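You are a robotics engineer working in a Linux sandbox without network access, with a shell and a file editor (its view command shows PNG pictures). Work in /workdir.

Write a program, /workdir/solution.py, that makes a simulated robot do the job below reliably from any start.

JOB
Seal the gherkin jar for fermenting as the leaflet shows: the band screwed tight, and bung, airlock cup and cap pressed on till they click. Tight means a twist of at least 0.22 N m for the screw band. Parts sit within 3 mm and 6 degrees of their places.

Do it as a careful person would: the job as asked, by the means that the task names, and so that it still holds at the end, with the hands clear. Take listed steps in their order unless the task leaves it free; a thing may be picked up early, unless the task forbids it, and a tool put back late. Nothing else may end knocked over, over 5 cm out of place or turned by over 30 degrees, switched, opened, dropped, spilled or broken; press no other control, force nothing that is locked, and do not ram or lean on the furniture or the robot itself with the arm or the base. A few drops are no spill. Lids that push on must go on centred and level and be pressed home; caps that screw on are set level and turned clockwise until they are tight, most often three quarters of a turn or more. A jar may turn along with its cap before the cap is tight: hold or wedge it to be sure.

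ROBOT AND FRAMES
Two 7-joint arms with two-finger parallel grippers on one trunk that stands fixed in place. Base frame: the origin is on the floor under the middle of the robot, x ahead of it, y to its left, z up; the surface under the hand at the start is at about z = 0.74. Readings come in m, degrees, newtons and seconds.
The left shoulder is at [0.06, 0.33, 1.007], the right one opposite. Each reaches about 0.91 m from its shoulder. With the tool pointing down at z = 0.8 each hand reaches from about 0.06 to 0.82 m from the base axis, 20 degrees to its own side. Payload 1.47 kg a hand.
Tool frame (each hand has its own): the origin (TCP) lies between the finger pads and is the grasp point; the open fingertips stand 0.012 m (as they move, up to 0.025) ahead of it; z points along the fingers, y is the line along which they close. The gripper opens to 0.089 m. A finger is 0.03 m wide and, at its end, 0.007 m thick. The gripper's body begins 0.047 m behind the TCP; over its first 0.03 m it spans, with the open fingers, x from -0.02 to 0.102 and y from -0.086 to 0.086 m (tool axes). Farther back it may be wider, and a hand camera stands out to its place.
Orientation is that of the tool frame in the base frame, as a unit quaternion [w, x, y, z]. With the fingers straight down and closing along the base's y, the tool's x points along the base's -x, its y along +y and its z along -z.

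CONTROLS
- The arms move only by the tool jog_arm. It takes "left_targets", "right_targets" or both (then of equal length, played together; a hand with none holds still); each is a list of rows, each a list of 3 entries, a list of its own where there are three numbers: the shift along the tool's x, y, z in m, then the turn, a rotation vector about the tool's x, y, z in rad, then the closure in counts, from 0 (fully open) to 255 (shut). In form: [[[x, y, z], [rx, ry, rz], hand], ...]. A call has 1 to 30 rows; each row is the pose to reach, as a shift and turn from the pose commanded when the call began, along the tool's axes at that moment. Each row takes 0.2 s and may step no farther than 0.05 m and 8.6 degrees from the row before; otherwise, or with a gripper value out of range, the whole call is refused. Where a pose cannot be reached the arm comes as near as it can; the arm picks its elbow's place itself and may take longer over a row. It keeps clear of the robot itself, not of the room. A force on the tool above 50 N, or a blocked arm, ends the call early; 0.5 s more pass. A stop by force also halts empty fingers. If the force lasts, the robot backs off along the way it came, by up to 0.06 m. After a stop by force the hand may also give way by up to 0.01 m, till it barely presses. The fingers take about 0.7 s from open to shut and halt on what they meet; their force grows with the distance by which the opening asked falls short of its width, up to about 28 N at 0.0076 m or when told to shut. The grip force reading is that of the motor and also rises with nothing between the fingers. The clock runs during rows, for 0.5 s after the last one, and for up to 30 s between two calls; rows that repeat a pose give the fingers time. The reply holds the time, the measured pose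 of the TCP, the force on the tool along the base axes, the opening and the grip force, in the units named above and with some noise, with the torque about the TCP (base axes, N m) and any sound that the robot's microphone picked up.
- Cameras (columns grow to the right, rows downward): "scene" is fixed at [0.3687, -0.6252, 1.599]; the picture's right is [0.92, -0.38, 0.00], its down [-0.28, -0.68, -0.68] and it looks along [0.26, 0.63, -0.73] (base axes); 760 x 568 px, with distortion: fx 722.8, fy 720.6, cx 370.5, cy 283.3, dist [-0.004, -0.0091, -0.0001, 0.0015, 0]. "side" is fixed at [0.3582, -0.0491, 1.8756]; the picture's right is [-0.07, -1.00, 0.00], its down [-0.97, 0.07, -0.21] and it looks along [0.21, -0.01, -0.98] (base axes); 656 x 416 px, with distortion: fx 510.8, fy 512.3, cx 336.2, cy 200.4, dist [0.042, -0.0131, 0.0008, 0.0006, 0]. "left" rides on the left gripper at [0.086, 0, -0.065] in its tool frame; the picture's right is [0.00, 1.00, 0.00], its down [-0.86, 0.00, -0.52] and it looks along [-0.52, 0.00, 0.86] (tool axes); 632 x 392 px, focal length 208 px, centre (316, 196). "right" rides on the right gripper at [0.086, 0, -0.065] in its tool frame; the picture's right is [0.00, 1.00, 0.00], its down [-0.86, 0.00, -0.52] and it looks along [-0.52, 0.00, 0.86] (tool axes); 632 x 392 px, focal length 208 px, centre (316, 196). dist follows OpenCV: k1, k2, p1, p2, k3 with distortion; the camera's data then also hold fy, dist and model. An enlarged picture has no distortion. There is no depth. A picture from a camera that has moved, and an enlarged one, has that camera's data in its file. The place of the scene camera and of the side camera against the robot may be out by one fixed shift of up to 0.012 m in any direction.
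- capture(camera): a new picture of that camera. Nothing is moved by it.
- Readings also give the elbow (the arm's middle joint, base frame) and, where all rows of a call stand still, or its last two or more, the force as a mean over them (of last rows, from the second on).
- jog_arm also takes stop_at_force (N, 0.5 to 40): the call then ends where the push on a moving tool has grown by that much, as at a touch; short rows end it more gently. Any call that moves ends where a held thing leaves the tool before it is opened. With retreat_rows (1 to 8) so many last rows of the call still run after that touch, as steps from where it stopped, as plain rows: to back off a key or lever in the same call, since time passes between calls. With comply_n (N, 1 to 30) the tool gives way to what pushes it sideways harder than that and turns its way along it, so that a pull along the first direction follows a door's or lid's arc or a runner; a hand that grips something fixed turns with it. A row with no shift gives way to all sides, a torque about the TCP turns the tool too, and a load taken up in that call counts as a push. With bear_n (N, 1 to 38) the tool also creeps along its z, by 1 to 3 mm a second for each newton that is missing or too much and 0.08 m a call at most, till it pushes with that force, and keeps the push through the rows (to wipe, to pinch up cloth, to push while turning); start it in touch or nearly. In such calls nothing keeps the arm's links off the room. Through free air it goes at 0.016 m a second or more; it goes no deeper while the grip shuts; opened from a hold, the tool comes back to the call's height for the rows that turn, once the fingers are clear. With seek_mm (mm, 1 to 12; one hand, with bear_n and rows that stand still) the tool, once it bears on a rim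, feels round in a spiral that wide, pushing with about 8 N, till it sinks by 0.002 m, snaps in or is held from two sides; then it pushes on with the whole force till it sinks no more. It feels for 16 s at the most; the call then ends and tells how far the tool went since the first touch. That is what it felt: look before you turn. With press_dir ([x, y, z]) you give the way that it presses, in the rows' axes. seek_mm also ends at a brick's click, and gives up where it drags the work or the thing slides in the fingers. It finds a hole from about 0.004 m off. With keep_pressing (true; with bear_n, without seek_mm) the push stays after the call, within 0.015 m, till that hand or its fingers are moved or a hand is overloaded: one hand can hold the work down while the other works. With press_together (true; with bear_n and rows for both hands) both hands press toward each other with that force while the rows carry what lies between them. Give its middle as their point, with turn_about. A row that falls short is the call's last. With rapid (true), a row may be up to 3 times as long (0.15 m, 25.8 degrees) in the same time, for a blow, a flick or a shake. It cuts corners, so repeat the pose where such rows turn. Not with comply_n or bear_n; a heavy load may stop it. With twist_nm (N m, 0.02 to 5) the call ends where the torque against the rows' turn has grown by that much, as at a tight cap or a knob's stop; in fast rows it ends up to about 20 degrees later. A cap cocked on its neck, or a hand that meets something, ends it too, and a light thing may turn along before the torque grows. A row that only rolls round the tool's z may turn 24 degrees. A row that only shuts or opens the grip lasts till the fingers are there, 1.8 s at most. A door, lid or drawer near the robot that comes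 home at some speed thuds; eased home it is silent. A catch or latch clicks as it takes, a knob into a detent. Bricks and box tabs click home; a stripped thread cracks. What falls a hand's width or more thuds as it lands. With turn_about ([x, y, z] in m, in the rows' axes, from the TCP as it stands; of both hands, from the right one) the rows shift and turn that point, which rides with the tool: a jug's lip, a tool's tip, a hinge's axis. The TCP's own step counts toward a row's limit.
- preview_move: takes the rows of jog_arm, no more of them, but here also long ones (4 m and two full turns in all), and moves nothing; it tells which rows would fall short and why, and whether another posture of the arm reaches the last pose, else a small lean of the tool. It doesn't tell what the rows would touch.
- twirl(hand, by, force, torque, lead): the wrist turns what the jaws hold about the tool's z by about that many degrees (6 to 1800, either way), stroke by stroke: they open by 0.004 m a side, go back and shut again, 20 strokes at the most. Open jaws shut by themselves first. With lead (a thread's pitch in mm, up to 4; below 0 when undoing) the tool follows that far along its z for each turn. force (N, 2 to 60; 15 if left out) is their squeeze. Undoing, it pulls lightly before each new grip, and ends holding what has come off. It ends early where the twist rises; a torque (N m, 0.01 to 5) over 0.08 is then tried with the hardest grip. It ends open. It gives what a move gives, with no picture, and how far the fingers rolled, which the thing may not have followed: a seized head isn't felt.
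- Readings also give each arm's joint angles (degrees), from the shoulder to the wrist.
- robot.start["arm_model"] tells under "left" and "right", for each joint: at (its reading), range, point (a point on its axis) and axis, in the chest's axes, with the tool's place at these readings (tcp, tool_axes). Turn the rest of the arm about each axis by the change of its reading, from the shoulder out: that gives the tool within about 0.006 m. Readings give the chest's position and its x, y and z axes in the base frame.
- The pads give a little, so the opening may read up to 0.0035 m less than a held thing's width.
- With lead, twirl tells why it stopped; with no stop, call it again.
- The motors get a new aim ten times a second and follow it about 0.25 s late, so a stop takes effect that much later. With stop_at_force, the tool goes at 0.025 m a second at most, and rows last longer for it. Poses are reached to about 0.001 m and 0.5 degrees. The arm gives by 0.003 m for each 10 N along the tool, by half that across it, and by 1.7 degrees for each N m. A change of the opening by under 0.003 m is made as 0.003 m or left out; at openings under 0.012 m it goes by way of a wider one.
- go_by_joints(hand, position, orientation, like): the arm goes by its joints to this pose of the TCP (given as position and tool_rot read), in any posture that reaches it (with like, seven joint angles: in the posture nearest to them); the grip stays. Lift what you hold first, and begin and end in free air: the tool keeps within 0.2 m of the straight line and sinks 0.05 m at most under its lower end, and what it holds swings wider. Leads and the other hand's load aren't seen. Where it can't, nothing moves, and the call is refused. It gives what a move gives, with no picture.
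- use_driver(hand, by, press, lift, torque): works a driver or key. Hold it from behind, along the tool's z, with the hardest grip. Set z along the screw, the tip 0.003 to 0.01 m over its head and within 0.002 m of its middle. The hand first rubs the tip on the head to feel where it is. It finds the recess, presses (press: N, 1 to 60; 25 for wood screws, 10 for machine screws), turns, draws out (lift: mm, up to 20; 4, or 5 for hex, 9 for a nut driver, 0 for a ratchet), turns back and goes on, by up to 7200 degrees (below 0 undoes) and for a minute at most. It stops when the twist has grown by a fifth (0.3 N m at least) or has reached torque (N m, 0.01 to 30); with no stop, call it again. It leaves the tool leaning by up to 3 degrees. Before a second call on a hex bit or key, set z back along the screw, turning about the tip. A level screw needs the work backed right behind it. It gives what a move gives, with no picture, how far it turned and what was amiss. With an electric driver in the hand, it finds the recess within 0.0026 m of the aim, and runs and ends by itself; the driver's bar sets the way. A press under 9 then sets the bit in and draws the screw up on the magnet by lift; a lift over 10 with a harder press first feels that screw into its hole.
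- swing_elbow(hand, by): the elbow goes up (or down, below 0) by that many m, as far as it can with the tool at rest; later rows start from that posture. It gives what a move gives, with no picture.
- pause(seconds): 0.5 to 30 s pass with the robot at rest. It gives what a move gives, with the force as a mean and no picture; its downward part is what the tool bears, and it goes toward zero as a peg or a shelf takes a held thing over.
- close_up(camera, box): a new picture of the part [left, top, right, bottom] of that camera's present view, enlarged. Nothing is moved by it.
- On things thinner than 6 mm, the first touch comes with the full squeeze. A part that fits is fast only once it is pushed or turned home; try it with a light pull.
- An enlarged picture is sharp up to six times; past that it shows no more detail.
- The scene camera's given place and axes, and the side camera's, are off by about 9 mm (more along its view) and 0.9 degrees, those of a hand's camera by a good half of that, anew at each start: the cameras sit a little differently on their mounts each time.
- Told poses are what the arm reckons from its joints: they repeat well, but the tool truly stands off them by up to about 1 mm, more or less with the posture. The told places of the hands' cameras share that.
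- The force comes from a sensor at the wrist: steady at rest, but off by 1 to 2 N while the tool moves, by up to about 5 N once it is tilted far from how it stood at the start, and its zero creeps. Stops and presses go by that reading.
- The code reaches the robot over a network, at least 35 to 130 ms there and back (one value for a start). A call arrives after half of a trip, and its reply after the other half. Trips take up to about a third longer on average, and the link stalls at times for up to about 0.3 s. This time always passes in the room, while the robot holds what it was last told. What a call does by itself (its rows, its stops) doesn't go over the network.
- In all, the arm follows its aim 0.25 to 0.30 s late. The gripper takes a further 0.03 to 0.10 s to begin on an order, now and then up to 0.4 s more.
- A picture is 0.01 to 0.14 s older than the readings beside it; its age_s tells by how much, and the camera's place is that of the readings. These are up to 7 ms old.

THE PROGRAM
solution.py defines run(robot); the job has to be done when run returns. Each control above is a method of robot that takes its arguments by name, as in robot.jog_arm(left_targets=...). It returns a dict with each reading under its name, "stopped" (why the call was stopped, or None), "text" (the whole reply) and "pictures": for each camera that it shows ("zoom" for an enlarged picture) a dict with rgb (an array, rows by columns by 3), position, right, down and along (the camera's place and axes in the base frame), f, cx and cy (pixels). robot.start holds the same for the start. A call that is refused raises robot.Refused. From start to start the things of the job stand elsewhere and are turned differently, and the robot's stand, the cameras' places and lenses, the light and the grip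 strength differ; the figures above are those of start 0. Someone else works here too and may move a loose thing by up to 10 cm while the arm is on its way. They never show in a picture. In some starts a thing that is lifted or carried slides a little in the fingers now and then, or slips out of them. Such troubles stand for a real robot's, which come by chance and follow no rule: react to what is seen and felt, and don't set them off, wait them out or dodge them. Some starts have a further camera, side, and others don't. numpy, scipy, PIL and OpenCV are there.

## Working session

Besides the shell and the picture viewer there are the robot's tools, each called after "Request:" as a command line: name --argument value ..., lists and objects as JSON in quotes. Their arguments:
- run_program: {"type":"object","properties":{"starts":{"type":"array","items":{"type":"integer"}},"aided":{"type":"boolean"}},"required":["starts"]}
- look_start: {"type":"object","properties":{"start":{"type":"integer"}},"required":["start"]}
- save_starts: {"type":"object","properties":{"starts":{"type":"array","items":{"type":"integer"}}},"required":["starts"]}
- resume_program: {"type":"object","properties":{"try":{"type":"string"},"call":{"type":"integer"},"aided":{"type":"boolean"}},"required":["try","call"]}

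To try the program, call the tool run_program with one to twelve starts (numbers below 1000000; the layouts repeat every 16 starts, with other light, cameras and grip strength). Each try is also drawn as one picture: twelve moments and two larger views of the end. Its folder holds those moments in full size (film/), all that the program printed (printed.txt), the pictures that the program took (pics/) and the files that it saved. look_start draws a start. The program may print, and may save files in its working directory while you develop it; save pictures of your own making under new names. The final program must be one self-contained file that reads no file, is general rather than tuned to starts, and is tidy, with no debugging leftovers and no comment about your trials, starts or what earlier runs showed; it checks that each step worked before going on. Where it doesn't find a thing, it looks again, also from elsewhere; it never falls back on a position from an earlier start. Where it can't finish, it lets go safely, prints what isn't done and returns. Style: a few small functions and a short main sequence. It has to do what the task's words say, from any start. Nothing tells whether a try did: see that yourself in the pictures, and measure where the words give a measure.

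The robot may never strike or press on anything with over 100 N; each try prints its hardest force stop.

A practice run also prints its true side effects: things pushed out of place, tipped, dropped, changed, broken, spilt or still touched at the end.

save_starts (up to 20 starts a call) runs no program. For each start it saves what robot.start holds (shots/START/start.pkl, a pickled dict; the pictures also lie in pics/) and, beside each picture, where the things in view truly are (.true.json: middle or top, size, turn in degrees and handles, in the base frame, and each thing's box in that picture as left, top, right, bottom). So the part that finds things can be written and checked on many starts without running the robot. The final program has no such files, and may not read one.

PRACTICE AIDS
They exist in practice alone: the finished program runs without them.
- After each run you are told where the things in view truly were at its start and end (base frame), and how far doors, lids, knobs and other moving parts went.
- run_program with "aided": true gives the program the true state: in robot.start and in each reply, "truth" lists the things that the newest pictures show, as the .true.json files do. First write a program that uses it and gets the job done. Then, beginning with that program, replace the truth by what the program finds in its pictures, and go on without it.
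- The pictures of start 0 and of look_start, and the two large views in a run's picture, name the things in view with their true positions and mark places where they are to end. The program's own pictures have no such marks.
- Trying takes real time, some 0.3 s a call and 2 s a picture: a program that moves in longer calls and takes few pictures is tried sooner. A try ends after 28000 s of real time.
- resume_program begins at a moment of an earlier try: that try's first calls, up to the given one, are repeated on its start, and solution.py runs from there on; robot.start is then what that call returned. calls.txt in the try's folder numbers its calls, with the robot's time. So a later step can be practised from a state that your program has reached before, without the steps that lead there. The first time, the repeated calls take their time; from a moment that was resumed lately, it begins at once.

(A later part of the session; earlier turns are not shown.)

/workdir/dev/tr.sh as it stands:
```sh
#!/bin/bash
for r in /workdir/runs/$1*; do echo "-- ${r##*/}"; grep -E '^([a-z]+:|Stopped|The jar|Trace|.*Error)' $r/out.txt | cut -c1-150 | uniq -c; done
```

Request:
run_program --starts '[66,67,68,71,72,73,74,75,76,77,78,79]' --aided true

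```text
start 66: the program ran to its end; ended at 858 s after 593 calls; force stops 1, the hardest at 50 N; side effects: none; picture: runs/029_start66/film.png
truly, at the start (base frame, m): gherkin jar middle [0.69, 0.148, 0.829], turned 118.0 degrees; pickle weight middle [0.493, 0.069, 0.765], turned 33.0 degrees; rubber jar seal middle [0.477, 0.338, 0.754], turned -91.0 degrees; holed jar lid middle [0.602, 0.275, 0.764], turned 28.0 degrees; airlock bell middle [0.693, -0.209, 0.777], turned 53.0 degrees; screw band middle [0.708, 0.311, 0.763], turned 158.0 degrees; rubber bung middle [0.541, -0.182, 0.764], turned 153.0 degrees; airlock cup middle [0.697, -0.095, 0.771], turned 36.0 degrees; airlock cap middle [0.469, -0.072, 0.758], turned -168.0 degrees; pickling board middle [0.61, 0.071, 0.755], turned -92.0 degrees
truly, at the end (base frame, m): gherkin jar middle [0.592, 0.046, 0.829], turned 105.0 degrees; pickle weight middle [0.594, 0.047, 0.889], turned 160.0 degrees; rubber jar seal middle [0.592, 0.045, 0.902], turned 3.0 degrees; holed jar lid middle [0.592, 0.045, 0.911], turned 6.0 degrees; airlock bell middle [0.593, 0.044, 0.969], turned 87.0 degrees; screw band middle [0.592, 0.046, 0.903], turned -61.0 degrees; rubber bung middle [0.592, 0.045, 0.921], turned 165.0 degrees; airlock cup middle [0.592, 0.045, 0.956], turned -119.0 degrees; airlock cap middle [0.592, 0.045, 0.993], turned -179.0 degrees

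start 67: the program ran to its end; ended at 915 s after 626 calls; force stops 0; side effects: none; picture: runs/029_start67/film.png
truly, at the start (base frame, m): gherkin jar middle [0.766, 0.051, 0.824], turned -5.0 degrees; pickle weight middle [0.447, 0.006, 0.751], turned 169.0 degrees; rubber jar seal middle [0.446, 0.219, 0.745], turned 177.0 degrees; holed jar lid middle [0.591, 0.056, 0.764], turned 130.0 degrees; airlock bell middle [0.617, -0.329, 0.763], turned -37.0 degrees; screw band middle [0.676, 0.271, 0.763], turned -128.0 degrees; rubber bung middle [0.509, -0.005, 0.764], turned 161.0 degrees; airlock cup middle [0.622, -0.209, 0.771], turned 158.0 degrees; airlock cap middle [0.561, -0.217, 0.761], turned 163.0 degrees; pickling board middle [0.61, 0.0, 0.755], turned -90.0 degrees
truly, at the end (base frame, m): gherkin jar middle [0.595, -0.062, 0.829], turned -27.0 degrees; pickle weight middle [0.596, -0.061, 0.889], turned 160.0 degrees; rubber jar seal middle [0.595, -0.062, 0.902], turned 143.0 degrees; holed jar lid middle [0.595, -0.062, 0.911], turned 100.0 degrees; airlock bell middle [0.595, -0.062, 0.969], turned -9.0 degrees; screw band middle [0.595, -0.062, 0.903], turned 18.0 degrees; rubber bung middle [0.595, -0.062, 0.921], turned 77.0 degrees; airlock cup middle [0.595, -0.062, 0.956], turned -167.0 degrees; airlock cap middle [0.595, -0.062, 0.993], turned -177.0 degrees

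start 68: the program ran to its end; ended at 869 s after 628 calls; force stops 1, the hardest at 50 N; side effects: none; picture: runs/029_start68/film.png
truly, at the start (base frame, m): gherkin jar middle [0.639, 0.049, 0.829], turned -91.0 degrees; pickle weight middle [0.453, -0.099, 0.751], turned -167.0 degrees; rubber jar seal middle [0.475, 0.235, 0.752], turned -116.0 degrees; holed jar lid middle [0.739, 0.199, 0.764], turned 28.0 degrees; airlock bell middle [0.728, -0.213, 0.777], turned -139.0 degrees; screw band middle [0.732, 0.303, 0.763], turned 38.0 degrees; rubber bung middle [0.492, 0.091, 0.764], turned 132.0 degrees; airlock cup middle [0.732, 0.026, 0.771], turned -42.0 degrees; airlock cap middle [0.57, -0.11, 0.761], turned -114.0 degrees; pickling board middle [0.62, 0.071, 0.755], turned -91.0 degrees
truly, at the end (base frame, m): gherkin jar middle [0.567, 0.016, 0.829], turned -85.0 degrees; pickle weight middle [0.567, 0.018, 0.889], turned -137.0 degrees; rubber jar seal middle [0.567, 0.016, 0.902], turned 7.0 degrees; holed jar lid middle [0.567, 0.017, 0.911], turned 5.0 degrees; airlock bell middle [0.567, 0.018, 0.969], turned -162.0 degrees; screw band middle [0.567, 0.016, 0.903], turned -177.0 degrees; rubber bung middle [0.567, 0.017, 0.921], turned 2.0 degrees; airlock cup middle [0.566, 0.017, 0.956], turned 170.0 degrees; airlock cap middle [0.566, 0.017, 0.993], turned -96.0 degrees

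start 71: the program ran to its end; ended at 833 s after 588 calls; force stops 1, the hardest at 50 N; side effects: none; picture: runs/029_start71/film.png
truly, at the start (base frame, m): gherkin jar middle [0.645, 0.056, 0.829], turned -90.0 degrees; pickle weight middle [0.576, -0.161, 0.765], turned -5.0 degrees; rubber jar seal middle [0.572, 0.164, 0.759], turned 3.0 degrees; holed jar lid middle [0.764, -0.002, 0.764], turned -145.0 degrees; airlock bell middle [0.724, -0.241, 0.777], turned -61.0 degrees; screw band middle [0.692, 0.375, 0.757], turned -2.0 degrees; rubber bung middle [0.517, 0.039, 0.75], turned 169.0 degrees; airlock cup middle [0.764, -0.177, 0.771], turned -143.0 degrees; airlock cap middle [0.62, -0.252, 0.757], turned -14.0 degrees
truly, at the end (base frame, m): gherkin jar middle [0.616, 0.07, 0.829], turned -90.0 degrees; pickle weight middle [0.617, 0.069, 0.889], turned 42.0 degrees; rubber jar seal middle [0.616, 0.07, 0.902], turned 0.0 degrees; holed jar lid middle [0.617, 0.07, 0.911], turned -141.0 degrees; airlock bell middle [0.617, 0.069, 0.969], turned -35.0 degrees; screw band middle [0.616, 0.07, 0.903], turned 83.0 degrees; rubber bung middle [0.617, 0.07, 0.921], turned 167.0 degrees; airlock cup middle [0.617, 0.07, 0.956], turned -151.0 degrees; airlock cap middle [0.617, 0.07, 0.993], turned -66.0 degrees

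start 72: the program ran to its end; ended at 714 s after 495 calls; force stops 0; side effects: pickle weight on the floor; picture: runs/029_start72/film.png
truly, at the start (base frame, m): gherkin jar middle [0.759, 0.273, 0.829], turned -142.0 degrees; pickle weight middle [0.52, 0.396, 0.76], turned -126.0 degrees; rubber jar seal middle [0.522, 0.024, 0.755], turned -170.0 degrees; holed jar lid middle [0.773, 0.151, 0.764], turned -67.0 degrees; airlock bell middle [0.698, -0.169, 0.777], turned 22.0 degrees; screw band middle [0.71, 0.409, 0.76], turned 164.0 degrees; rubber bung middle [0.63, 0.0, 0.764], turned -122.0 degrees; airlock cup middle [0.774, 0.077, 0.771], turned 40.0 degrees; airlock cap middle [0.533, -0.145, 0.761], turned 124.0 degrees; pickling board middle [0.66, 0.1, 0.755], turned -90.0 degrees
truly, at the end (base frame, m): gherkin jar middle [0.588, 0.131, 0.829], turned -162.0 degrees; rubber jar seal middle [0.522, 0.024, 0.755], turned -170.0 degrees; holed jar lid middle [0.773, 0.151, 0.764], turned -67.0 degrees; airlock bell middle [0.698, -0.169, 0.777], turned 22.0 degrees; screw band middle [0.71, 0.409, 0.76], turned 164.0 degrees; rubber bung middle [0.63, 0.0, 0.764], turned -122.0 degrees; airlock cup middle [0.775, 0.081, 0.771], turned 84.0 degrees; airlock cap middle [0.533, -0.145, 0.761], turned 124.0 degrees

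start 73: the program ran to its end; ended at 1079 s after 734 calls; force stops 1, the hardest at 63 N; side effects: none; picture: runs/029_start73/film.png
truly, at the start (base frame, m): gherkin jar middle [0.682, -0.017, 0.829], turned 167.0 degrees; pickle weight middle [0.513, 0.271, 0.759], turned -65.0 degrees; rubber jar seal middle [0.492, 0.171, 0.745], turned -108.0 degrees; holed jar lid middle [0.801, -0.032, 0.757], turned -117.0 degrees; airlock bell middle [0.736, -0.304, 0.777], turned -107.0 degrees; screw band middle [0.794, 0.212, 0.76], turned 16.0 degrees; rubber bung middle [0.534, -0.372, 0.75], turned -29.0 degrees; airlock cup middle [0.669, 0.154, 0.771], turned -38.0 degrees; airlock cap middle [0.499, -0.254, 0.747], turned -28.0 degrees; pickling board middle [0.657, -0.027, 0.755], turned -90.0 degrees
truly, at the end (base frame, m): gherkin jar middle [0.608, 0.018, 0.829], turned 167.0 degrees; pickle weight middle [0.609, 0.018, 0.889], turned -23.0 degrees; rubber jar seal middle [0.608, 0.018, 0.902], turned -120.0 degrees; holed jar lid middle [0.608, 0.018, 0.911], turned -141.0 degrees; airlock bell middle [0.611, 0.018, 0.969], turned -75.0 degrees; screw band middle [0.608, 0.018, 0.903], turned 169.0 degrees; rubber bung middle [0.608, 0.018, 0.921], turned -2.0 degrees; airlock cup middle [0.608, 0.018, 0.956], turned 114.0 degrees; airlock cap middle [0.608, 0.018, 0.993], turned -11.0 degrees

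start 74: the program ran to its end; ended at 933 s after 625 calls; force stops 0; side effects: none; picture: runs/029_start74/film.png
truly, at the start (base frame, m): gherkin jar middle [0.689, -0.211, 0.829], turned -178.0 degrees; pickle weight middle [0.668, 0.129, 0.765], turned -122.0 degrees; rubber jar seal middle [0.564, 0.038, 0.754], turned -20.0 degrees; holed jar lid middle [0.754, 0.171, 0.764], turned 125.0 degrees; airlock bell middle [0.78, -0.317, 0.777], turned 47.0 degrees; screw band middle [0.791, 0.277, 0.759], turned -57.0 degrees; rubber bung middle [0.598, -0.116, 0.764], turned 178.0 degrees; airlock cup middle [0.859, 0.081, 0.759], turned 101.0 degrees; airlock cap middle [0.594, -0.25, 0.761], turned 151.0 degrees
truly, at the end (base frame, m): gherkin jar middle [0.636, -0.045, 0.829], turned -158.0 degrees; pickle weight middle [0.637, -0.044, 0.889], turned -154.0 degrees; rubber jar seal middle [0.636, -0.045, 0.902], turned -24.0 degrees; holed jar lid middle [0.637, -0.045, 0.911], turned 105.0 degrees; airlock bell middle [0.636, -0.044, 0.969], turned 72.0 degrees; screw band middle [0.636, -0.045, 0.903], turned 45.0 degrees; rubber bung middle [0.637, -0.045, 0.921], turned 20.0 degrees; airlock cup middle [0.636, -0.045, 0.956], turned 104.0 degrees; airlock cap middle [0.636, -0.045, 0.993], turned 170.0 degrees

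start 75: the program ran to its end; ended at 820 s after 579 calls; force stops 0; side effects: none; picture: runs/029_start75/film.png
truly, at the start (base frame, m): gherkin jar middle [0.643, 0.025, 0.829], turned -92.0 degrees; pickle weight middle [0.557, -0.132, 0.765], turned -177.0 degrees; rubber jar seal middle [0.585, 0.28, 0.759], turned 73.0 degrees; holed jar lid middle [0.701, 0.12, 0.764], turned 168.0 degrees; airlock bell middle [0.756, -0.319, 0.751], turned 176.0 degrees; screw band middle [0.761, 0.327, 0.762], turned -162.0 degrees; rubber bung middle [0.554, -0.003, 0.764], turned -123.0 degrees; airlock cup middle [0.74, 0.024, 0.771], turned 152.0 degrees; airlock cap middle [0.613, -0.21, 0.761], turned 178.0 degrees
truly, at the end (base frame, m): gherkin jar middle [0.591, 0.106, 0.829], turned -83.0 degrees; pickle weight middle [0.592, 0.106, 0.889], turned -158.0 degrees; rubber jar seal middle [0.591, 0.106, 0.902], turned 52.0 degrees; holed jar lid middle [0.591, 0.106, 0.911], turned 176.0 degrees; airlock bell middle [0.591, 0.106, 0.969], turned -35.0 degrees; screw band middle [0.591, 0.106, 0.903], turned -77.0 degrees; rubber bung middle [0.591, 0.106, 0.921], turned -35.0 degrees; airlock cup middle [0.591, 0.106, 0.956], turned -138.0 degrees; airlock cap middle [0.59, 0.106, 0.993], turned -151.0 degrees

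start 76: the program ran to its end; ended at 909 s after 658 calls; force stops 0; side effects: none; picture: runs/029_start76/film.png
truly, at the start (base frame, m): gherkin jar middle [0.693, -0.132, 0.829], turned -173.0 degrees; pickle weight middle [0.532, -0.258, 0.751], turned -40.0 degrees; rubber jar seal middle [0.579, -0.151, 0.759], turned 76.0 degrees; holed jar lid middle [0.691, 0.111, 0.764], turned -129.0 degrees; airlock bell middle [0.772, -0.446, 0.751], turned -2.0 degrees; screw band middle [0.807, 0.149, 0.763], turned 58.0 degrees; rubber bung middle [0.548, 0.0, 0.75], turned -91.0 degrees; airlock cup middle [0.738, -0.282, 0.771], turned 86.0 degrees; airlock cap middle [0.638, -0.308, 0.761], turned 86.0 degrees; pickling board middle [0.688, -0.113, 0.755], turned -91.0 degrees
truly, at the end (base frame, m): gherkin jar middle [0.641, -0.065, 0.829], turned -174.0 degrees; pickle weight middle [0.642, -0.065, 0.889], turned -28.0 degrees; rubber jar seal middle [0.641, -0.065, 0.902], turned 75.0 degrees; holed jar lid middle [0.642, -0.065, 0.911], turned -138.0 degrees; airlock bell middle [0.642, -0.066, 0.969], turned 67.0 degrees; screw band middle [0.641, -0.065, 0.903], turned -148.0 degrees; rubber bung middle [0.642, -0.065, 0.921], turned -179.0 degrees; airlock cup middle [0.642, -0.065, 0.956], turned -150.0 degrees; airlock cap middle [0.642, -0.066, 0.993], turned 126.0 degrees

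start 77: the program ran to its end; ended at 944 s after 631 calls; force stops 0; side effects: none; picture: runs/029_start77/film.png
truly, at the start (base frame, m): gherkin jar middle [0.625, 0.053, 0.829], turned 93.0 degrees; pickle weight middle [0.441, 0.197, 0.751], turned -146.0 degrees; rubber jar seal middle [0.524, 0.051, 0.759], turned -147.0 degrees; holed jar lid middle [0.619, -0.061, 0.764], turned -149.0 degrees; airlock bell middle [0.686, -0.207, 0.777], turned -30.0 degrees; screw band middle [0.675, 0.305, 0.763], turned -68.0 degrees; rubber bung middle [0.448, -0.129, 0.75], turned 64.0 degrees; airlock cup middle [0.734, 0.016, 0.771], turned 153.0 degrees; airlock cap middle [0.546, -0.199, 0.761], turned -54.0 degrees; pickling board middle [0.61, 0.05, 0.755], turned -90.0 degrees
truly, at the end (base frame, m): gherkin jar middle [0.598, 0.117, 0.829], turned 104.0 degrees; pickle weight middle [0.598, 0.117, 0.889], turned -155.0 degrees; rubber jar seal middle [0.598, 0.117, 0.902], turned 175.0 degrees; holed jar lid middle [0.598, 0.116, 0.911], turned -125.0 degrees; airlock bell middle [0.598, 0.117, 0.969], turned -5.0 degrees; screw band middle [0.598, 0.117, 0.903], turned 86.0 degrees; rubber bung middle [0.598, 0.116, 0.921], turned 89.0 degrees; airlock cup middle [0.598, 0.116, 0.956], turned 80.0 degrees; airlock cap middle [0.598, 0.117, 0.993], turned -24.0 degrees

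start 78: the program ran to its end; ended at 802 s after 559 calls; force stops 0; side effects: none; picture: runs/029_start78/film.png
truly, at the start (base frame, m): gherkin jar middle [0.661, -0.003, 0.829], turned -13.0 degrees; pickle weight middle [0.55, 0.036, 0.765], turned -136.0 degrees; rubber jar seal middle [0.593, 0.259, 0.759], turned -22.0 degrees; holed jar lid middle [0.64, 0.16, 0.764], turned -1.0 degrees; airlock bell middle [0.699, -0.292, 0.777], turned 27.0 degrees; screw band middle [0.755, 0.238, 0.763], turned 30.0 degrees; rubber bung middle [0.599, -0.138, 0.764], turned 123.0 degrees; airlock cup middle [0.752, -0.146, 0.771], turned -66.0 degrees; airlock cap middle [0.515, -0.255, 0.761], turned 148.0 degrees; pickling board middle [0.638, -0.031, 0.755], turned -93.0 degrees
truly, at the end (base frame, m): gherkin jar middle [0.627, -0.029, 0.829], turned -13.0 degrees; pickle weight middle [0.628, -0.028, 0.889], turned 143.0 degrees; rubber jar seal middle [0.627, -0.029, 0.902], turned -94.0 degrees; holed jar lid middle [0.628, -0.029, 0.911], turned -12.0 degrees; airlock bell middle [0.628, -0.032, 0.969], turned 57.0 degrees; screw band middle [0.627, -0.029, 0.903], turned -175.0 degrees; rubber bung middle [0.628, -0.029, 0.921], turned 124.0 degrees; airlock cup middle [0.627, -0.029, 0.956], turned -128.0 degrees; airlock cap middle [0.627, -0.029, 0.993], turned 146.0 degrees

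start 79: the program ran to its end; ended at 784 s after 565 calls; force stops 0; side effects: none; picture: runs/029_start79/film.png
truly, at the start (base frame, m): gherkin jar middle [0.704, 0.047, 0.829], turned 161.0 degrees; pickle weight middle [0.507, 0.257, 0.765], turned -73.0 degrees; rubber jar seal middle [0.537, 0.001, 0.759], turned -162.0 degrees; holed jar lid middle [0.7, 0.203, 0.764], turned 140.0 degrees; airlock bell middle [0.598, -0.238, 0.777], turned 27.0 degrees; screw band middle [0.679, 0.304, 0.763], turned -111.0 degrees; rubber bung middle [0.443, 0.018, 0.75], turned -39.0 degrees; airlock cup middle [0.586, -0.171, 0.771], turned -142.0 degrees; airlock cap middle [0.452, -0.049, 0.747], turned 31.0 degrees; pickling board middle [0.613, 0.021, 0.755], turned -90.0 degrees
truly, at the end (base frame, m): gherkin jar middle [0.544, 0.111, 0.829], turned 162.0 degrees; pickle weight middle [0.545, 0.111, 0.889], turned -83.0 degrees; rubber jar seal middle [0.544, 0.111, 0.902], turned 126.0 degrees; holed jar lid middle [0.544, 0.111, 0.911], turned 124.0 degrees; airlock bell middle [0.544, 0.111, 0.969], turned 55.0 degrees; screw band middle [0.544, 0.111, 0.903], turned 42.0 degrees; rubber bung middle [0.544, 0.111, 0.921], turned 1.0 degrees; airlock cup middle [0.544, 0.111, 0.956], turned -128.0 degrees; airlock cap middle [0.544, 0.111, 0.993], turned 32.0 degrees
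```

```bash
cd /workdir && dev/tr.sh 029; cat runs/029_start72/out.txt | cut -c1-220 | head -70; grep -h "50 N\|above" runs/029*/out.txt | cut -c1-260
```

```text
-- 029_start66
      1 weight: the left arm fell short (stopped in row 18 (left hand): the held thing left the tool; the commanded pose is now the measured one)
      1 The jar is sealed.
-- 029_start67
      1 weight: the jar isn't where it should be
      1 The jar is sealed.
-- 029_start68
      1 weight: the weight isn't seated
      1 The jar is sealed.
-- 029_start71
      1 The jar is sealed.
-- 029_start72
      1 weight: the left arm fell short (out of reach)
      4 weight: the weight is nowhere to be seen
      1 weight: the weight lies otherwise than it seemed
      1 weight: the fingers met something on their way to the weight
      1 weight: the weight is nowhere to be seen
      1 Stopped: the weight could not be fitted. Not fitted: weight, seal, lid, band, bung, cup, bell, cap.
-- 029_start73
      1 weight: the left arm fell short (stopped in row 1 (left hand): the held thing left the tool; the commanded pose is now the measured one)
      1 The jar is sealed.
-- 029_start74
      1 The jar is sealed.
-- 029_start75
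      1 The jar is sealed.
-- 029_start76
      1 bell: the bell doesn't go into its place
      1 The jar is sealed.
-- 029_start77
      2 cap: the fingers met something on their way to the cap
      1 The jar is sealed.
-- 029_start78
      1 The jar is sealed.
-- 029_start79
      1 The jar is sealed.
  #14 inspect jar [758.7 273.  829. ] d [-0.6  0.7  2.2] tilt 0.2 da 0.2 sh 0.70 0.3s
  #16 inspect cap [ 532.2 -144.9  760.6] d [-0. -0.  0.] tilt 0.1 da 0.0 sh 0.80 0.4s
  #18 inspect bell [ 696.4 -168.4  779.5] d [0.1 0.1 0.3] tilt 0.3 da 0.5 sh 0.67 0.2s
  #20 inspect bung [629.2  -0.1 766.7] d [-0.   0.   0.1] tilt 1.0 da 0.0 sh 0.91 0.3s
  #22 inspect cup [773.2  77.5 772.6] d [ 0.4  1.1 -1. ] tilt 90.2 da 4.1 sh 0.63 0.4s
  #24 inspect weight [519.6 395.5 760.4] d [-0.  -0.1 -0.1] tilt 48.3 da 0.7 sh 0.67 0.3s
  #26 inspect seal [521.7  23.8 755. ] d [0. 0. 0.] tilt 33.3 da 0.0 sh 0.79 0.4s
  #28 inspect band [709.1 409.1 759.3] d [-0.  0.  0.] tilt 23.0 da 0.0 sh 0.87 0.4s
  #30 inspect lid [772.7 150.6 763.8] d [ 0. -0. -0.] tilt 0.2 da 0.0 sh 0.78 0.5s
== weight state 0 t 121.8
PLAN jar ((0, 60),) left pitch 10 w 57 hold [-23.3  -0.  152.4] to [0.59 0.13 0.75] lean/twist [(10, 5), (10, 1)] 0.2s
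  #32 sight jar [758.8 272.8 828.5] d [ 0.1 -0.2 -0.5] tilt 0.1 da 0.3 sh 0.74 0.3s
141 grip l [755.6 273.1 907.6] F [ 0.6 -1.  -0.2] T [ 0.16 -0.1  -0.03] gap 0.0519 27.8 []
  #34 sight jar [587.6 130.4 828.7] d [ 2.2 -0.4 -0.3] tilt 0.1 da 0.1 sh 0.71 0.3s
PLAN weight ((0, 10), 0.0) left pitch 0 w 14 hold [ 0.  -0.  42.3] to [0.59 0.13 0.88] lean/twist [(48, 3), (0, 1)] 0.7s
  #36 sight weight [519.4 396.6 760.8] d [-0.2  1.1  0.4] tilt 47.2 da 1.2 sh 0.94 0.4s
183 grip l [497.1 396.9 781.7] F [-0.1  0.2 -0.3] T [-0.02 -0.04 -0.03] gap 0.0141 19.4 []
  #38 check_hold weight [-0.3 -0.1 31. ] d [-0.3 -0.1  0.2] tilt 180.0 da 0.0 sh 0.94 0.1s
   TRUE [('weight', [0.579, 0.158, 0.938], -166.0, 5), ('jar', [0.588, 0.131, 0.829], -162.0, 0)]
weight: the left arm fell short (out of reach)
  #39 check_hold weight [-0.2 -0.  30.9] d [ 0.2  0.  -0.1] tilt 179.9 da 0.1 sh 0.95 0.1s
195 grip<_g left 0.0 l [567.8 144.4 968.8] F [-0.2  0.1 -0.1] T [-0.02 -0.03  0.02] gap 0.0187 0.1 ['heard: thud']
196 move<clear_hands left -37.8 l [566.  144.6 976. ] F [-0.2  0.4 -0.1] T [-0.06 -0.05  0.01] gap 0.0187 0.1 ['left hand out of reach, approached as far as the arm can: row 1 (row 1: joint 1, 6 at its end (1 is at the s
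  #40 find jar [587.3 130.6 829. ] d [-0.3  0.2 -0. ] tilt 0.1 da 0.1 sh 0.70 0.3s
  #42 find weight [525.6 390.5 762.8] d [ 6.2 -6.1  2.1] tilt 57.6 da 12.8 sh 0.11 0.3s
  #50 inspect weight [576.2 136.4 892.7] d [ 0.1 -0.1 -0. ] tilt 42.4 da 0.8 sh 0.41 0.3s
  flipped weight 5 14 0.46
  #58 inspect weight [590.  130.2 871.7] d [ 0.  -0.1 -0.5] tilt 149.8 da 3.6 sh 0.45 0.3s
weight: the weight is nowhere to be seen
  #66 find jar [587.6 130.2 828.9] d [ 0.3 -0.4 -0.1] tilt 0.0 da 0.1 sh 0.67 0.3s
  #68 inspect weight [578.5 126.8 868.7] d [-0.4  0.5  1.8] tilt 152.1 da 4.1 sh 0.51 0.3s
  #76 inspect weight [590.8 130.1 868.8] d [ 0.1 -0.1 -1. ] tilt 152.9 da 4.1 sh 0.45 0.2s
weight: the weight is nowhere to be seen
  #84 find jar [587.1 130.8 829.2] d [-0.5  0.6  0.3] tilt 0.0 da 0.0 sh 0.70 0.2s
  #86 inspect weight [578.2 126.9 868.4] d [0.1 0.5 0.4] tilt 152.2 da 2.9 sh 0.51 0.2s
  #94 inspect weight [594.9 131.9 867.9] d [ 0.3  1.4 -0.9] tilt 163.7 da 6.1 sh 0.43 0.2s
weight: the weight is nowhere to be seen
  #102 find jar [587.2 130.7 829.4] d [ 0.1 -0.1  0.2] tilt 0.1 da 0.1 sh 0.67 0.3s
  #104 inspect weight [577.2 128.6 915. ] d [-0.9 -1.9  5.1] tilt 26.6 da 8.6 sh 0.45 0.3s
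  flipped weight 17 29 0.52
  #112 inspect weight [590.6 130.3 868.2] d [-1.1  0.2  1.8] tilt 166.8 da 3.1 sh 0.45 0.2s
weight: the weight is nowhere to be seen
  #120 find jar [587.3 129.9 827.1] d [ 0.1 -0.7 -2.3] tilt 0.2 da 0.3 sh 0.62 0.3s
  #122 inspect weight [575.8 126.8 907.5] d [ 0.1  0.  -0.1] tilt 2.7 da 0.7 sh 0.43 0.3s
  flipped weight 10 37 0.55
== weight state 1 t 516.2
PLAN weight ((0, 10), 0.0) None 0.0s
PASS weight None 0.1s
PLAN weight ((0, -70, 70),) None 0.0s
PLAN weight ((180, 110, 250),) left pitch 180 w 39 hold [ 0.   0.  11.3] to [ 0.47 -0.07  0.76] lean/twist [(14, 30), (0, 4)] 0.1s
  #124 sight weight [585.3 130.3 897.9] d [ 5.5 -1.9 -6.7] tilt 158.2 da 9.2 sh 0.55 0.3s
  flipped weight 34 41 0.53
   TRUE [('weight', [0.239, -0.209, 0.012], 85.0, 136), ('jar', [0.588, 0.131, 0.829], -162.0, 0)]
weight: the weight lies otherwise than it seemed
  #126 find jar [587.5 130.8 828.2] d [ 0.   0.7 -0.8] tilt 0.1 da 0.1 sh 0.67 0.3s
  #128 find weight [581.5 130.3 897.1] d [-5.8 -3.9  1.9] tilt 8.7 da 5.1 sh 0.40 0.3s
  flipped weight -1 33 0.53
== weight state 2 t 544.2
PLAN weight ((0, 10), 0.0) None 0.0s
PASS weight None 0.1s
PLAN weight ((0, -70, 70),) None 0.0s
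PLAN weight ((180, 110, 250),) None 1.5s
  #130 find weight [585.7 136.  899.9] d [4.1 6.7 7. ] tilt 170.5 da 2.6 sh 0.55 0.3s
PLAN weight ((0, 10), 0.0) None 0.0s
PASS weight None 0.1s
PLAN weight ((0, -70, 70),) None 0.0s
PLAN weight ((180, 110, 250),) left pitch 180 w 39 hold [ 0.   0.  13.8] to [ 0.46 -0.07  0.76] lean/twist [(10, -10), (0, -5)] 0.1s
  #132 sight weight [590.  132.5 891. ] d [ 4.3 -3.5 -8.9] tilt 173.0 da 6.3 sh 0.64 0.3s
568 touch<close_on left 7.6 l [590.  136.6 923.7] F [-1.1  0.2  0.8] T [-0.08 -0.1   0.01] gap 0.0499 0.0 ['stopped in row 10 (left hand): touch']
   TRUE [('jar', [0.588, 0.131, 0.829], -162.0, 0)]
625 press<press_home left -5.3 l [591.5  44.  956. ] F [-2.1  1.   3.1] T [ 0.05 -0.01 -0.02] gap 0.0097 0.0 ['heard: snap', 'stops so far: 1, the hardest at 50 N', 'stopped in row 6 (left hand): the force on the tool passed its limit at 50 N (the readings are
660 grip r [673.1 -78.4 789.8] F [-0.2 -0.7 -0.4] T [ 0.1  -0.06  0.03] gap 0.0339 24.7 ['stops so far: 1, the hardest at 50 N']
684 touch<lower_in left 4.4 r [577.5  33.7 987.3] F [ 0.7 -1.3  1.2] T [-0.02 -0.01  0.2 ] gap 0.0339 25.0 ['stops so far: 1, the hardest at 50 N', 'stopped in row 23 (right hand): touch']
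708 touch<press_home left 6.0 l [ 591.9   46.1 1023.4] F [-0.5  0.1  0.4] T [-0.01 -0.06 -0.01] gap 0.0183 0.1 ['stops so far: 1, the hardest at 50 N', 'stopped in row 12 (left hand): touch']
711 press<press_home left -1.7 l [ 589.5   44.8 1021.7] F [-3.7  1.7 39.5] T [0.15 0.4  0.  ] gap 0.0144 2.5 ['heard: snap', 'stops so far: 1, the hardest at 50 N']
750 grip r [ 693.7 -208.5  819.4] F [-0.1 -0.2 -0.4] T [ 0.03 -0.04  0.01] gap 0.0211 22.2 ['stops so far: 1, the hardest at 50 N']
806 grip l [456.3 -72.4 775. ] F [-0.4  0.   0.3] T [ 0.04 -0.03 -0.04] gap 0.0406 25.1 ['stops so far: 1, the hardest at 50 N']
823 touch<lower_in left 11.8 l [ 592.6   44.9 1023.6] F [-0.2  0.1  0.4] T [ 0.   -0.01  0.  ] gap 0.0402 23.9 ['stops so far: 1, the hardest at 50 N', 'stopped in row 9 (left hand): touch']
825 press<lower_in left -8.5 l [ 591.5   45.  1015.1] F [-0.1  0.4  9.8] T [-0.04  0.    0.  ] gap 0.0402 24.0 ['stops so far: 1, the hardest at 50 N']
839 touch<press_home left 6.2 l [ 591.6   45.2 1026.5] F [-0.4  0.2  1.4] T [ 0.   -0.04  0.  ] gap 0.014 0.0 ['stops so far: 1, the hardest at 50 N', 'stopped in row 12 (left hand): touch']
841 press<press_home left -2.0 l [ 590.4   44.9 1024.5] F [-1.2  2.9 38.9] T [0.34 0.14 0.01] gap 0.0152 3.2 ['heard: snap', 'stops so far: 1, the hardest at 50 N']
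662 press<press_home left -6.6 l [566.2  16.7 956.2] F [-0.5  0.5  0.9] T [-0.02  0.   -0.01] gap 0.0086 0.1 ['heard: snap', 'stops so far: 1, the hardest at 50 N', 'stopped in row 6 (left hand): the force on the tool passed its limit at 50 N (the readings are
691 grip l [752.1  23.8 788.1] F [0.  0.5 0.1] T [-0.09  0.   -0.01] gap 0.0339 26.9 ['stops so far: 1, the hardest at 50 N']
712 touch<lower_in left 2.6 l [551.5  25.3 978. ] F [0.5 0.7 0.6] T [-0.02 -0.03 -0.13] gap 0.0339 27.3 ['stops so far: 1, the hardest at 50 N', 'stopped in row 24 (left hand): touch']
727 touch<press_home left 6.1 l [ 566.8   16.4 1023.5] F [-0.5  0.2  0.2] T [-0.06 -0.05 -0.01] gap 0.0187 0.0 ['stops so far: 1, the hardest at 50 N', 'stopped in row 11 (left hand): touch']
729 press<press_home left -1.8 l [ 565.8   16.2 1021.7] F [-1.1  3.1 38.6] T [ 0.32  0.35 -0.01] gap 0.0187 3.3 ['heard: snap', 'stops so far: 1, the hardest at 50 N']
731 press<press_home left 0.6 l [ 567.1   16.2 1022.3] F [-0.1  0.3  0.8] T [-0.03 -0.05  0.  ] gap 0.0172 0.2 ['stops so far: 1, the hardest at 50 N', 'stopped in row 6 (left hand): the held thing left the tool']
767 grip r [ 728.5 -214.4  816.3] F [ 0.5 -0.2  0.1] T [ 0.02  0.07 -0.01] gap 0.0215 24.7 ['stops so far: 1, the hardest at 50 N']
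790 touch<lower_in left 1.3 r [ 566.7   16.9 1022.2] F [ 0.4 -0.3  0.6] T [ 0.03  0.07 -0.01] gap 0.0215 24.6 ['stops so far: 1, the hardest at 50 N', 'stopped in row 29 (right hand): touch']
822 grip l [ 572.  -113.   785.7] F [0.  0.3 0. ] T [-0.05  0.01 -0.01] gap 0.0406 22.2 ['the left forearm leant on something, up to 17 N', 'stops so far: 1, the hardest at 50 N']
841 touch<lower_in left 3.5 l [ 569.8   15.2 1018.7] F [-0.6  0.4  0.4] T [-0.06 -0.05 -0.01] gap 0.0406 22.6 ['stops so far: 1, the hardest at 50 N', 'stopped in row 18 (left hand): touch']
850 touch<press_home left 6.1 l [ 567.2   16.6 1026.4] F [-0.3  0.6  0.7] T [-0.08 -0.01 -0.01] gap 0.0144 0.0 ['stops so far: 1, the hardest at 50 N', 'stopped in row 11 (left hand): touch']
853 press<press_home left -2.1 l [ 565.8   16.5 1024.3] F [-3.9  2.6 39.8] T [ 0.32  0.45 -0.01] gap 0.0144 3.0 ['heard: snap', 'stops so far: 1, the hardest at 50 N']
855 press<press_home left 0.9 l [ 566.6   16.6 1025.2] F [0.3 0.2 0.9] T [-0.05  0.01 -0.01] gap 0.0133 0.1 ['stops so far: 1, the hardest at 50 N', 'stopped in row 6 (left hand): the held thing left the tool']
600 press<press_home left -7.8 l [616.5  69.  956.1] F [-0.1  0.4  0.4] T [-0.03  0.    0.01] gap 0.0096 0.1 ['heard: snap', 'stops so far: 1, the hardest at 50 N', 'stopped in row 6 (left hand): the force on the tool passed its limit at 50 N (the readings are
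633 grip r [ 740.8 -151.2  785.7] F [-0.4 -0.4  0.8] T [ 0.08 -0.01  0.04] gap 0.0336 22.6 ['stops so far: 1, the hardest at 50 N']
654 touch<lower_in left 15.6 r [ 607.7   62.5 1005.8] F [-0.6 -0.3  0.7] T [-0.06  0.04 -0.01] gap 0.0332 21.6 ['stops so far: 1, the hardest at 50 N', 'stopped in row 11 (right hand): touch']
656 press<lower_in left -12.7 r [606.5  61.3 993.1] F [-0.8 -0.6  6.4] T [0.03 0.   0.01] gap 0.0332 21.6 ['stops so far: 1, the hardest at 50 N']
676 touch<press_home left 6.2 l [ 616.6   69.5 1023.6] F [-0.4  0.3  1.1] T [-0.03 -0.03  0.02] gap 0.0184 0.2 ['stops so far: 1, the hardest at 50 N', 'stopped in row 11 (left hand): touch']
679 press<press_home left -2.1 l [ 614.9   68.  1021.5] F [-2.6  0.5 38.1] T [0.15 0.35 0.03] gap 0.0156 2.5 ['heard: snap', 'stops so far: 1, the hardest at 50 N']
681 press<press_home left 0.8 l [ 616.5   69.  1022.3] F [-0.4  0.7  1. ] T [ 0.   -0.07  0.02] gap 0.018 0.0 ['stops so far: 1, the hardest at 50 N', 'stopped in row 6 (left hand): the held thing left the tool']
718 grip r [ 713.5 -243.2  818. ] F [-0.1 -0.4  0.8] T [ 0.03 -0.01  0.01] gap 0.0216 22.6 ['stops so far: 1, the hardest at 50 N']
768 grip r [ 620.  -266.8  772.5] F [-0.2 -0.4  1.1] T [-0.05 -0.03 -0.01] gap 0.04 23.8 ['stops so far: 1, the hardest at 50 N']
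790 touch<lower_in left 3.2 r [ 614.9   67.6 1014.8] F [-0.6 -0.1  1.4] T [-0.01 -0.07 -0.01] gap 0.04 23.4 ['stops so far: 1, the hardest at 50 N', 'stopped in row 19 (right hand): touch']
812 touch<press_home left 6.2 l [ 617.3   69.6 1026.5] F [ 0.  -0.2  1.1] T [0.07 0.04 0.03] gap 0.014 0.1 ['stops so far: 1, the hardest at 50 N', 'stopped in row 12 (left hand): touch']
816 press<press_home left -2.2 l [ 615.7   69.4 1024.3] F [-3.   1.8 38.5] T [0.25 0.47 0.01] gap 0.0128 7.2 ['heard: snap', 'stops so far: 1, the hardest at 50 N']
818 press_home<fit_on left -1.1 l [ 616.7   69.7 1043.9] F [-0.1  0.  -0.2] T [0.04 0.02 0.03] gap 0.014 0.0 ['stops so far: 1, the hardest at 50 N', 'stopped in row 3 (left hand): the held thing left the tool']
```

```bash
cd /workdir && grep -h "out of reach\|leant\|leaned on\|brush" runs/029*/out.txt | cut -c1-600; grep -l "leant" runs/0*/out.txt; grep -h "passed its limit" runs/029*/out.txt | cut -c1-420; grep -n " 18[0-9]\.\| 19[0-6]\." runs/029_start72/calls.txt | cut -c1-200
```

```text
822 grip l [ 572.  -113.   785.7] F [0.  0.3 0. ] T [-0.05  0.01 -0.01] gap 0.0406 22.2 ['the left forearm leant on something, up to 17 N', 'stops so far: 1, the hardest at 50 N']
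weight: the left arm fell short (out of reach)
196 move<clear_hands left -37.8 l [566.  144.6 976. ] F [-0.2  0.4 -0.1] T [-0.06 -0.05  0.01] gap 0.0187 0.1 ['left hand out of reach, approached as far as the arm can: row 1 (row 1: joint 1, 6 at its end (1 is at the shoulder); short by 0.008 m and 0.0 degrees)', 'heard: thud']
runs/029_start68/out.txt
625 press<press_home left -5.3 l [591.5  44.  956. ] F [-2.1  1.   3.1] T [ 0.05 -0.01 -0.02] gap 0.0097 0.0 ['heard: snap', 'stops so far: 1, the hardest at 50 N', 'stopped in row 6 (left hand): the force on the tool passed its limit at 50 N (the readings are from after the stop)']
662 press<press_home left -6.6 l [566.2  16.7 956.2] F [-0.5  0.5  0.9] T [-0.02  0.   -0.01] gap 0.0086 0.1 ['heard: snap', 'stops so far: 1, the hardest at 50 N', 'stopped in row 6 (left hand): the force on the tool passed its limit at 50 N (the readings are from after the stop)']
600 press<press_home left -7.8 l [616.5  69.  956.1] F [-0.1  0.4  0.4] T [-0.03  0.    0.01] gap 0.0096 0.1 ['heard: snap', 'stops so far: 1, the hardest at 50 N', 'stopped in row 6 (left hand): the force on the tool passed its limit at 50 N (the readings are from after the stop)']
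857 press<press_home left -8.2 l [607.7  20.3 956. ] F [0.3 0.2 1.8] T [ 0.    0.17 -0.01] gap 0.0084 0.1 ['heard: snap', 'stops so far: 1, the hardest at 63 N', 'stopped in row 7 (left hand): the force on the tool passed its limit at 63 N (the readings are from after the stop)']
118:118 181.8 s jog_arm
119:119 183.0 s jog_arm
120:120 184.5 s jog_arm
121:121 184.6 s close_up
122:122 190.2 s jog_arm
123:123 190.3 s capture
124:124 190.4 s capture
125:125 190.5 s close_up
126:126 192.2 s jog_arm
127:127 193.2 s jog_arm
128:128 194.7 s jog_arm
129:129 195.5 s jog_arm
```

```bash
cd /workdir && cat dev/sec.sh; dev/sec.sh 029_67 weight | cut -c1-200; dev/sec.sh 029_68 weight | cut -c1-200; dev/sec.sh 029_76 bell | cut -c1-200;  dev/sec.sh 029_77 cap | cut -c1-200
```

```text
#!/bin/bash
# sec.sh 027_50 bell [n]
awk -v p="$2" '/^== /{on=($2==p)} on' /workdir/runs/${1/_/_start}/out.txt | sed -E 's/stopped in row [0-9]+ \((left|right) hand\): //; s/the (left|right) tool went since the first touch/went/; s/ T \[[^]]*\]//; s/ +/ /g; s/ [0-9.]+s$//' | cut -c1-170 | head -${3:-30}
== weight state 0 t 141.2
PLAN jar ((0, 60),) left pitch 40 w 57 hold [-88.7 -0. 117. ] to [ 0.59 -0.06 0.75] lean/twist [(26, 3), (40, -4)]
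 #34 sight jar [766.5 51. 824.6] d [-0.5 -0.2 0. ] tilt 15.8 da 0.2 sh 0.79
166 grip l [780.5 53.4 898.1] F [ 1.8 -1.8 2.8] gap 0.052 27.4 []
 #36 sight jar [597. -67.7 819.4] d [ 5.7 -4.1 -9.6] tilt 2.1 da 2.1 sh 0.28
 TRUE [('weight', [0.447, 0.006, 0.751], 169.0, 0), ('jar', [0.605, -0.074, 0.829], -27.0, 0)]
weight: the jar isn't where it should be
 #38 find jar [600.4 -72.2 840.9] d [ 7.3 -6.7 2.4] tilt 2.8 da 2.1 sh 0.35
 #46 inspect jar [605.7 -73.6 829.2] d [-0. -0. 0.] tilt 0.2 da 0.0 sh 0.68
 #48 find weight [447.1 6. 752.1] d [ 0.1 -0.3 -0.3] tilt 0.9 da 0.4 sh 0.74
== weight state 1 t 243.9
PLAN jar ((0, 60),) right pitch 0 w 57 hold [ 0. -0. 151.8] to [ 0.59 -0.06 0.75] lean/twist [(0, 5), (0, 3)]
 #50 sight jar [605.4 -74.6 828.8] d [-0.3 -1. -0.3] tilt 0.0 da 0.2 sh 0.69
269 grip r [605.3 -74.6 905.3] F [ 1.7 -0.5 0. ] gap 0.0516 28.2 []
 #52 sight jar [593.9 -62.3 828.6] d [ 2.6 1.3 -0.4] tilt 0.1 da 0.1 sh 0.71
PLAN weight ((0, 10), 0.0) right pitch 0 w 14 hold [ 0. -0. 42.3] to [ 0.59 -0.06 0.88] lean/twist [(1, -1), (0, 3)]
 #54 sight weight [447. 6.1 751.9] d [-0.1 0.1 -0.3] tilt 0.3 da 1.1 sh 0.97
304 grip r [446.8 6. 783.4] F [ 0.1 -0.2 -0.1] gap 0.0136 21.6 []
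 #56 check_hold weight [-0. -0. 31.9] d [-0. -0. 1.] tilt 179.8 da 0.2 sh 0.93
 #57 sight jar [594.6 -62.3 829.7] d [0.7 0.2 0.7] tilt 0.0 da 0.0 sh 0.71
 #59 check_hold weight [-0. -0. 31.9] d [0. 0. 0.] tilt 179.9 da 0.1 sh 0.95
327 touch<lower_in left 2.4 r [594.8 -61.6 921.8] F [-0.2 -0.4 0.4] gap 0.0136 21.9 ['touch']
 #60 sight weight [595.3 -60.9 889.9] d [0.7 1.3 0.4] tilt 0.2 da 0.2 sh 0.95
 TRUE [('weight', [0.595, -0.061, 0.889], 160.0, 0), ('jar', [0.594, -0.062, 0.829], -27.0, 0)]
== weight state 0 t 142.1
PLAN jar ((0, 60),) left pitch 0 w 57 hold [ 0. -0. 151.8] to [0.57 0.02 0.75] lean/twist [(0, -4), (0, 1)]
 #34 sight jar [639.7 48.8 829.3] d [-0.2 0.5 -0.4] tilt 0.1 da 0.2 sh 0.72
162 grip l [640. 48.6 905.8] F [1.4 1. 0.5] gap 0.0519 27.4 []
 #36 sight jar [565.4 23.1 829.5] d [-0. 0.9 0.5] tilt 0.2 da 0.2 sh 0.73
PLAN weight ((0, 10), 0.0) left pitch 0 w 14 hold [ 0. -0. 42.3] to [0.57 0.02 0.88] lean/twist [(1, -3), (0, 1)]
 #38 sight weight [453.2 -99.5 752.3] d [-0.1 -0.8 0.8] tilt 0.2 da 0.9 sh 0.98
 #40 check_hold weight [-12.1 -0.2 22.4] d [-12.1 -0.2 -8.4] tilt 157.4 da 22.6 sh 0.46
 #41 sight jar [565.7 22.8 829.6] d [ 0.2 -0.1 0.6] tilt 0.0 da 0.0 sh 0.70
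 #43 check_hold weight [-3.4 -0.2 33.1] d [ 8.8 -0. 10.7] tilt 174.1 da 16.7 sh 0.57
 #44 sight weight [562.6 20.8 894.3] d [-3.1 -2. 4.8] tilt 1.4 da 1.4 sh 0.50
 TRUE [('weight', [0.4, -0.033, 0.751], -162.0, 0), ('jar', [0.566, 0.022, 0.829], -91.0, 0)]
weight: the weight isn't seated
 #46 find jar [566.9 22. 830.2] d [ 1.2 -0.8 1.2] tilt 0.2 da 0.2 sh 0.67
 #48 find weight [565.1 25. 904.1] d [2.5 4.2 9.8] tilt 5.4 da 6.4 sh 0.41
 flipped weight 3 31 0.52
 #56 inspect weight [400.3 -32.1 752. ] d [ 0. 0.1 -0.1] tilt 0.8 da 0.6 sh 0.74
== weight state 1 t 271.7
PLAN weight ((0, 10), 0.0) left pitch 0 w 14 hold [ 0. -0. 42.3] to [0.57 0.02 0.88] lean/twist [(1, -3), (0, 1)]
 #58 sight weight [400. -33. 752.2] d [-0.3 -0.9 0.2] tilt 0.1 da 0.8 sh 0.96
295 grip l [401. -32.9 782.8] F [0. 0. 0.5] gap 0.014 20.3 []
 #60 check_hold weight [-0.6 0. 30.9] d [-0.6 0. 0. ] tilt 180.0 da 0.0 sh 0.94
 #61 sight jar [566.7 22. 829.2] d [-0. -0. 0.2] tilt 0.0 da 0.0 sh 0.74
 #63 check_hold weight [-0.6 0. 31. ] d [-0. 0. 0.1] tilt 179.9 da 0.1 sh 0.93
315 touch<lower_in left 2.4 l [567.4 21.6 920.9] F [-0.3 0.1 0.7] gap 0.014 20.4 ['touch']
 #64 sight weight [566.9 21.7 890.5] d [ 0.2 -0.3 1. ] tilt 0.3 da 0.3 sh 0.98
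 TRUE [('weight', [0.567, 0.022, 0.889], -142.0, 0), ('jar', [0.567, 0.022, 0.829], -91.0, 0)]
== bell state 6 t 631.9
PLAN bell ((0, 45), 0.015) None
PASS bell right pitch 100 w 22 hold [-29.5 -0. 18.1] to [ 0.41 -0.06 0.85] lean/twist [(15, -83), (36, 23)]
 left pitch 30 w 22 hold [-30.5 -0. 59.2] to [ 0.64 -0.07 0.96] lean/twist [(90, 11), (30, 4)]
 #84 sight bell [ 771.9 -447.6 752.8] d [-1. -0.6 0.3] tilt 89.8 da 0.9 sh 0.99
658 grip r [ 767.2 -451.2 774.4] F [ 0. -1. 0.3] gap 0.0216 24.8 []
 #86 check_hold bell [-6.9 -0.2 21.3] d [-0.1 -0.2 -0.8] tilt 79.7 da 0.3 sh 0.95
 #87 check_hold bell [-6. -0.3 19.9] d [ 1. -0.1 -1.4] tilt 83.3 da 3.6 sh 0.93
686 grip l [441.5 0.1 864.4] F [ 2.7 -0.6 0. ] gap 0.0216 24.8 []
 #88 check_hold bell [-26. -0.1 39. ] d [-7. -0.1 -0.3] tilt 138.8 da 11.2 sh 0.87
 #89 sight cup [642.5 -65.9 956.1] d [-0.2 0.7 0.1] tilt 0.2 da 0.2 sh 0.82
 #91 check_hold bell [-25.9 -0.1 38.9] d [ 0.1 -0. -0.1] tilt 138.8 da 0.0 sh 0.87
712 touch<lower_in left 34.5 l [ 636.6 -63.4 1062.9] F [ 0.7 -0.1 1.5] gap 0.0216 23.9 ['touch']
 #92 sight cup [642.5 -65.9 955.9] d [ 0.1 -0. -0.1] tilt 0.3 da 0.3 sh 0.79
 #94 check_hold bell [-25.9 -0.1 38.8] d [ 0. 0. -0.1] tilt 138.8 da 0.1 sh 0.88
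726 touch<lower_in left 34.4 l [ 637.1 -62.7 1062.7] F [0.5 0.2 0.9] gap 0.0216 25.1 ['touch']
 #95 sight cup [642.6 -65.7 956. ] d [ 0.3 0.1 -0. ] tilt 0.1 da 0.1 sh 0.81
 #97 check_hold bell [-15.1 -0.2 38.7] d [10.9 -0. -0.2] tilt 158.7 da 19.9 sh 0.80
738 touch<lower_in left 40.5 l [ 642.7 -64.7 1064. ] F [ 0.6 -0.3 0.6] gap 0.0216 24.5 ['touch']
 TRUE [('bell', [0.637, -0.064, 1.039], 101.0, 10), ('jar', [0.641, -0.065, 0.829], -174.0, 0)]
bell: the bell doesn't go into its place
 #98 check_hold bell [-25.9 -0.1 39. ] d [-10.9 0.1 0.3] tilt 138.8 da 19.9 sh 0.87
 #99 check_hold bell [-26. -0.1 39. ] d [-0. -0. 0.] tilt 138.6 da 0.2 sh 0.88
751 touch<set_down left 3.0 l [445.1 24.1 808.4] F [ 0.7 -0.2 0.7] gap 0.0216 25.2 ['touch']
 #100 find jar [641.5 -65. 831. ] d [-1.1 0.6 2. ] tilt 0.3 da 0.3 sh 0.58
 #102 find bell [455.6 14.1 766. ] d [ 5.7 -6. 4.1] tilt 9.2 da 9.2 sh 0.61
== bell state 7 t 778.9
PLAN bell ((0, 45), 0.015) right pitch 0 w 22 hold [ 7. -0. 62.2] to [ 0.64 -0.07 0.95] lean/twist [(9, -1), (0, -5)]
 #104 sight bell [455.5 10.8 764.3] d [-0. -3.3 -1.7] tilt 1.5 da 9.5 sh 0.89
807 grip r [450.6 6. 803.4] F [ 0.1 -0.7 0.4] gap 0.0216 24.7 []
== cap state 7 t 759.8
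PLAN cap ((0, 30), 0.0) left pitch 10 w 40 hold [-0.5 0. 25.8] to [0.6 0.12 0.99] lean/twist [(10, -4), (10, 2)]
 #96 sight cap [ 547.2 -199.6 762.3] d [ 0.8 -0.2 -0.7] tilt 5.3 da 5.3 sh 0.87
785 touch<close_on left 1.1 l [ 546.1 -194.5 781.6] F [-1.1 -0.7 0.6] gap 0.0512 0.1 ['touch']
 TRUE [('cap', [0.546, -0.199, 0.761], -54.0, 0), ('jar', [0.598, 0.117, 0.829], 104.0, 0)]
cap: the fingers met something on their way to the cap
 #98 find jar [599.6 116.2 829.3] d [ 1.9 -1.2 0.3] tilt 0.0 da 0.0 sh 0.53
 #100 find cap [ 546.2 -199.5 763.4] d [-1. 0.1 1.1] tilt 0.3 da 5.4 sh 0.83
== cap state 8 t 811.1
PLAN cap ((0, 30), 0.0) left pitch 10 w 40 hold [-0.5 0. 25.8] to [0.6 0.12 0.99] lean/twist [(10, -4), (10, 2)]
 #102 sight cap [ 547. -199.6 762.2] d [ 0.8 -0.1 -1.2] tilt 4.3 da 4.5 sh 0.89
834 touch<close_on left 0.6 l [ 544.9 -195. 781.2] F [-0.7 -1. 0.6] gap 0.0512 0.1 ['touch']
 TRUE [('cap', [0.546, -0.199, 0.761], -54.0, 0), ('jar', [0.598, 0.117, 0.829], 104.0, 0)]
cap: the fingers met something on their way to the cap
 #104 find jar [599.5 116.8 830.3] d [-0. 0.6 1.3] tilt 0.2 da 0.2 sh 0.59
 #106 find cap [ 546.5 -199. 761.2] d [-0.6 0.6 -1. ] tilt 0.5 da 4.5 sh 0.81
== cap state 9 t 862.0
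PLAN cap ((0, 30), 0.0) left pitch 10 w 40 hold [-0.9 -0. 27.7] to [0.6 0.12 0.99] lean/twist [(10, -4), (10, 2)]
 #108 sight cap [ 546.9 -199.3 761.9] d [ 0.4 -0.3 0.7] tilt 4.6 da 4.8 sh 0.90
889 grip l [ 545.7 -194.4 782.4] F [-0.6 -0.9 0.1] gap 0.0409 23.0 []
 #110 check_hold cap [-0.1 -0.2 22.2] d [-0.4 -0.2 1.4] tilt 166.3 da 3.7 sh 0.88
 #111 sight cup [598.7 115.5 958.2] d [-0.7 -1.1 2.2] tilt 1.1 da 1.1 sh 0.58
 #113 check_hold cap [ 0.4 -0.4 21.7] d [ 0.4 -0.1 -0.6] tilt 168.0 da 1.8 sh 0.89
910 touch<lower_in left 12.9 l [ 593.6 116.7 1025. ] F [-0.7 -1. 0. ] gap 0.0409 22.5 ['touch']
912 press<lower_in left -9.3 l [ 592.9 117.8 1015.7] F [ 0.7 -0.5 8.9] gap 0.0409 22.8 []
924 touch<press_home left 6.4 l [ 597.7 115.9 1026.7] F [-0.4 -1. 1. ] gap 0.0145 0.1 ['touch']
927 press<press_home left -1.7 l [ 597.2 116.8 1025. ] F [-2.9 1. 38.6] gap 0.0129 5.0 ['heard: snap']
929 press<press_home left 0.5 l [ 596.8 116. 1025.5] F [-0.6 -1.6 0.9] gap 0.0139 0.1 ['the held thing left the tool']
 #114 sight cap [598.6 116. 994.1] d [ 1.2 -0.3 1.1] tilt 0.9 da 0.9 sh 0.99
 TRUE [('cap', [0.598, 0.117, 0.993], -24.0, 0), ('jar', [0.598, 0.117, 0.829], 104.0, 0)]
```

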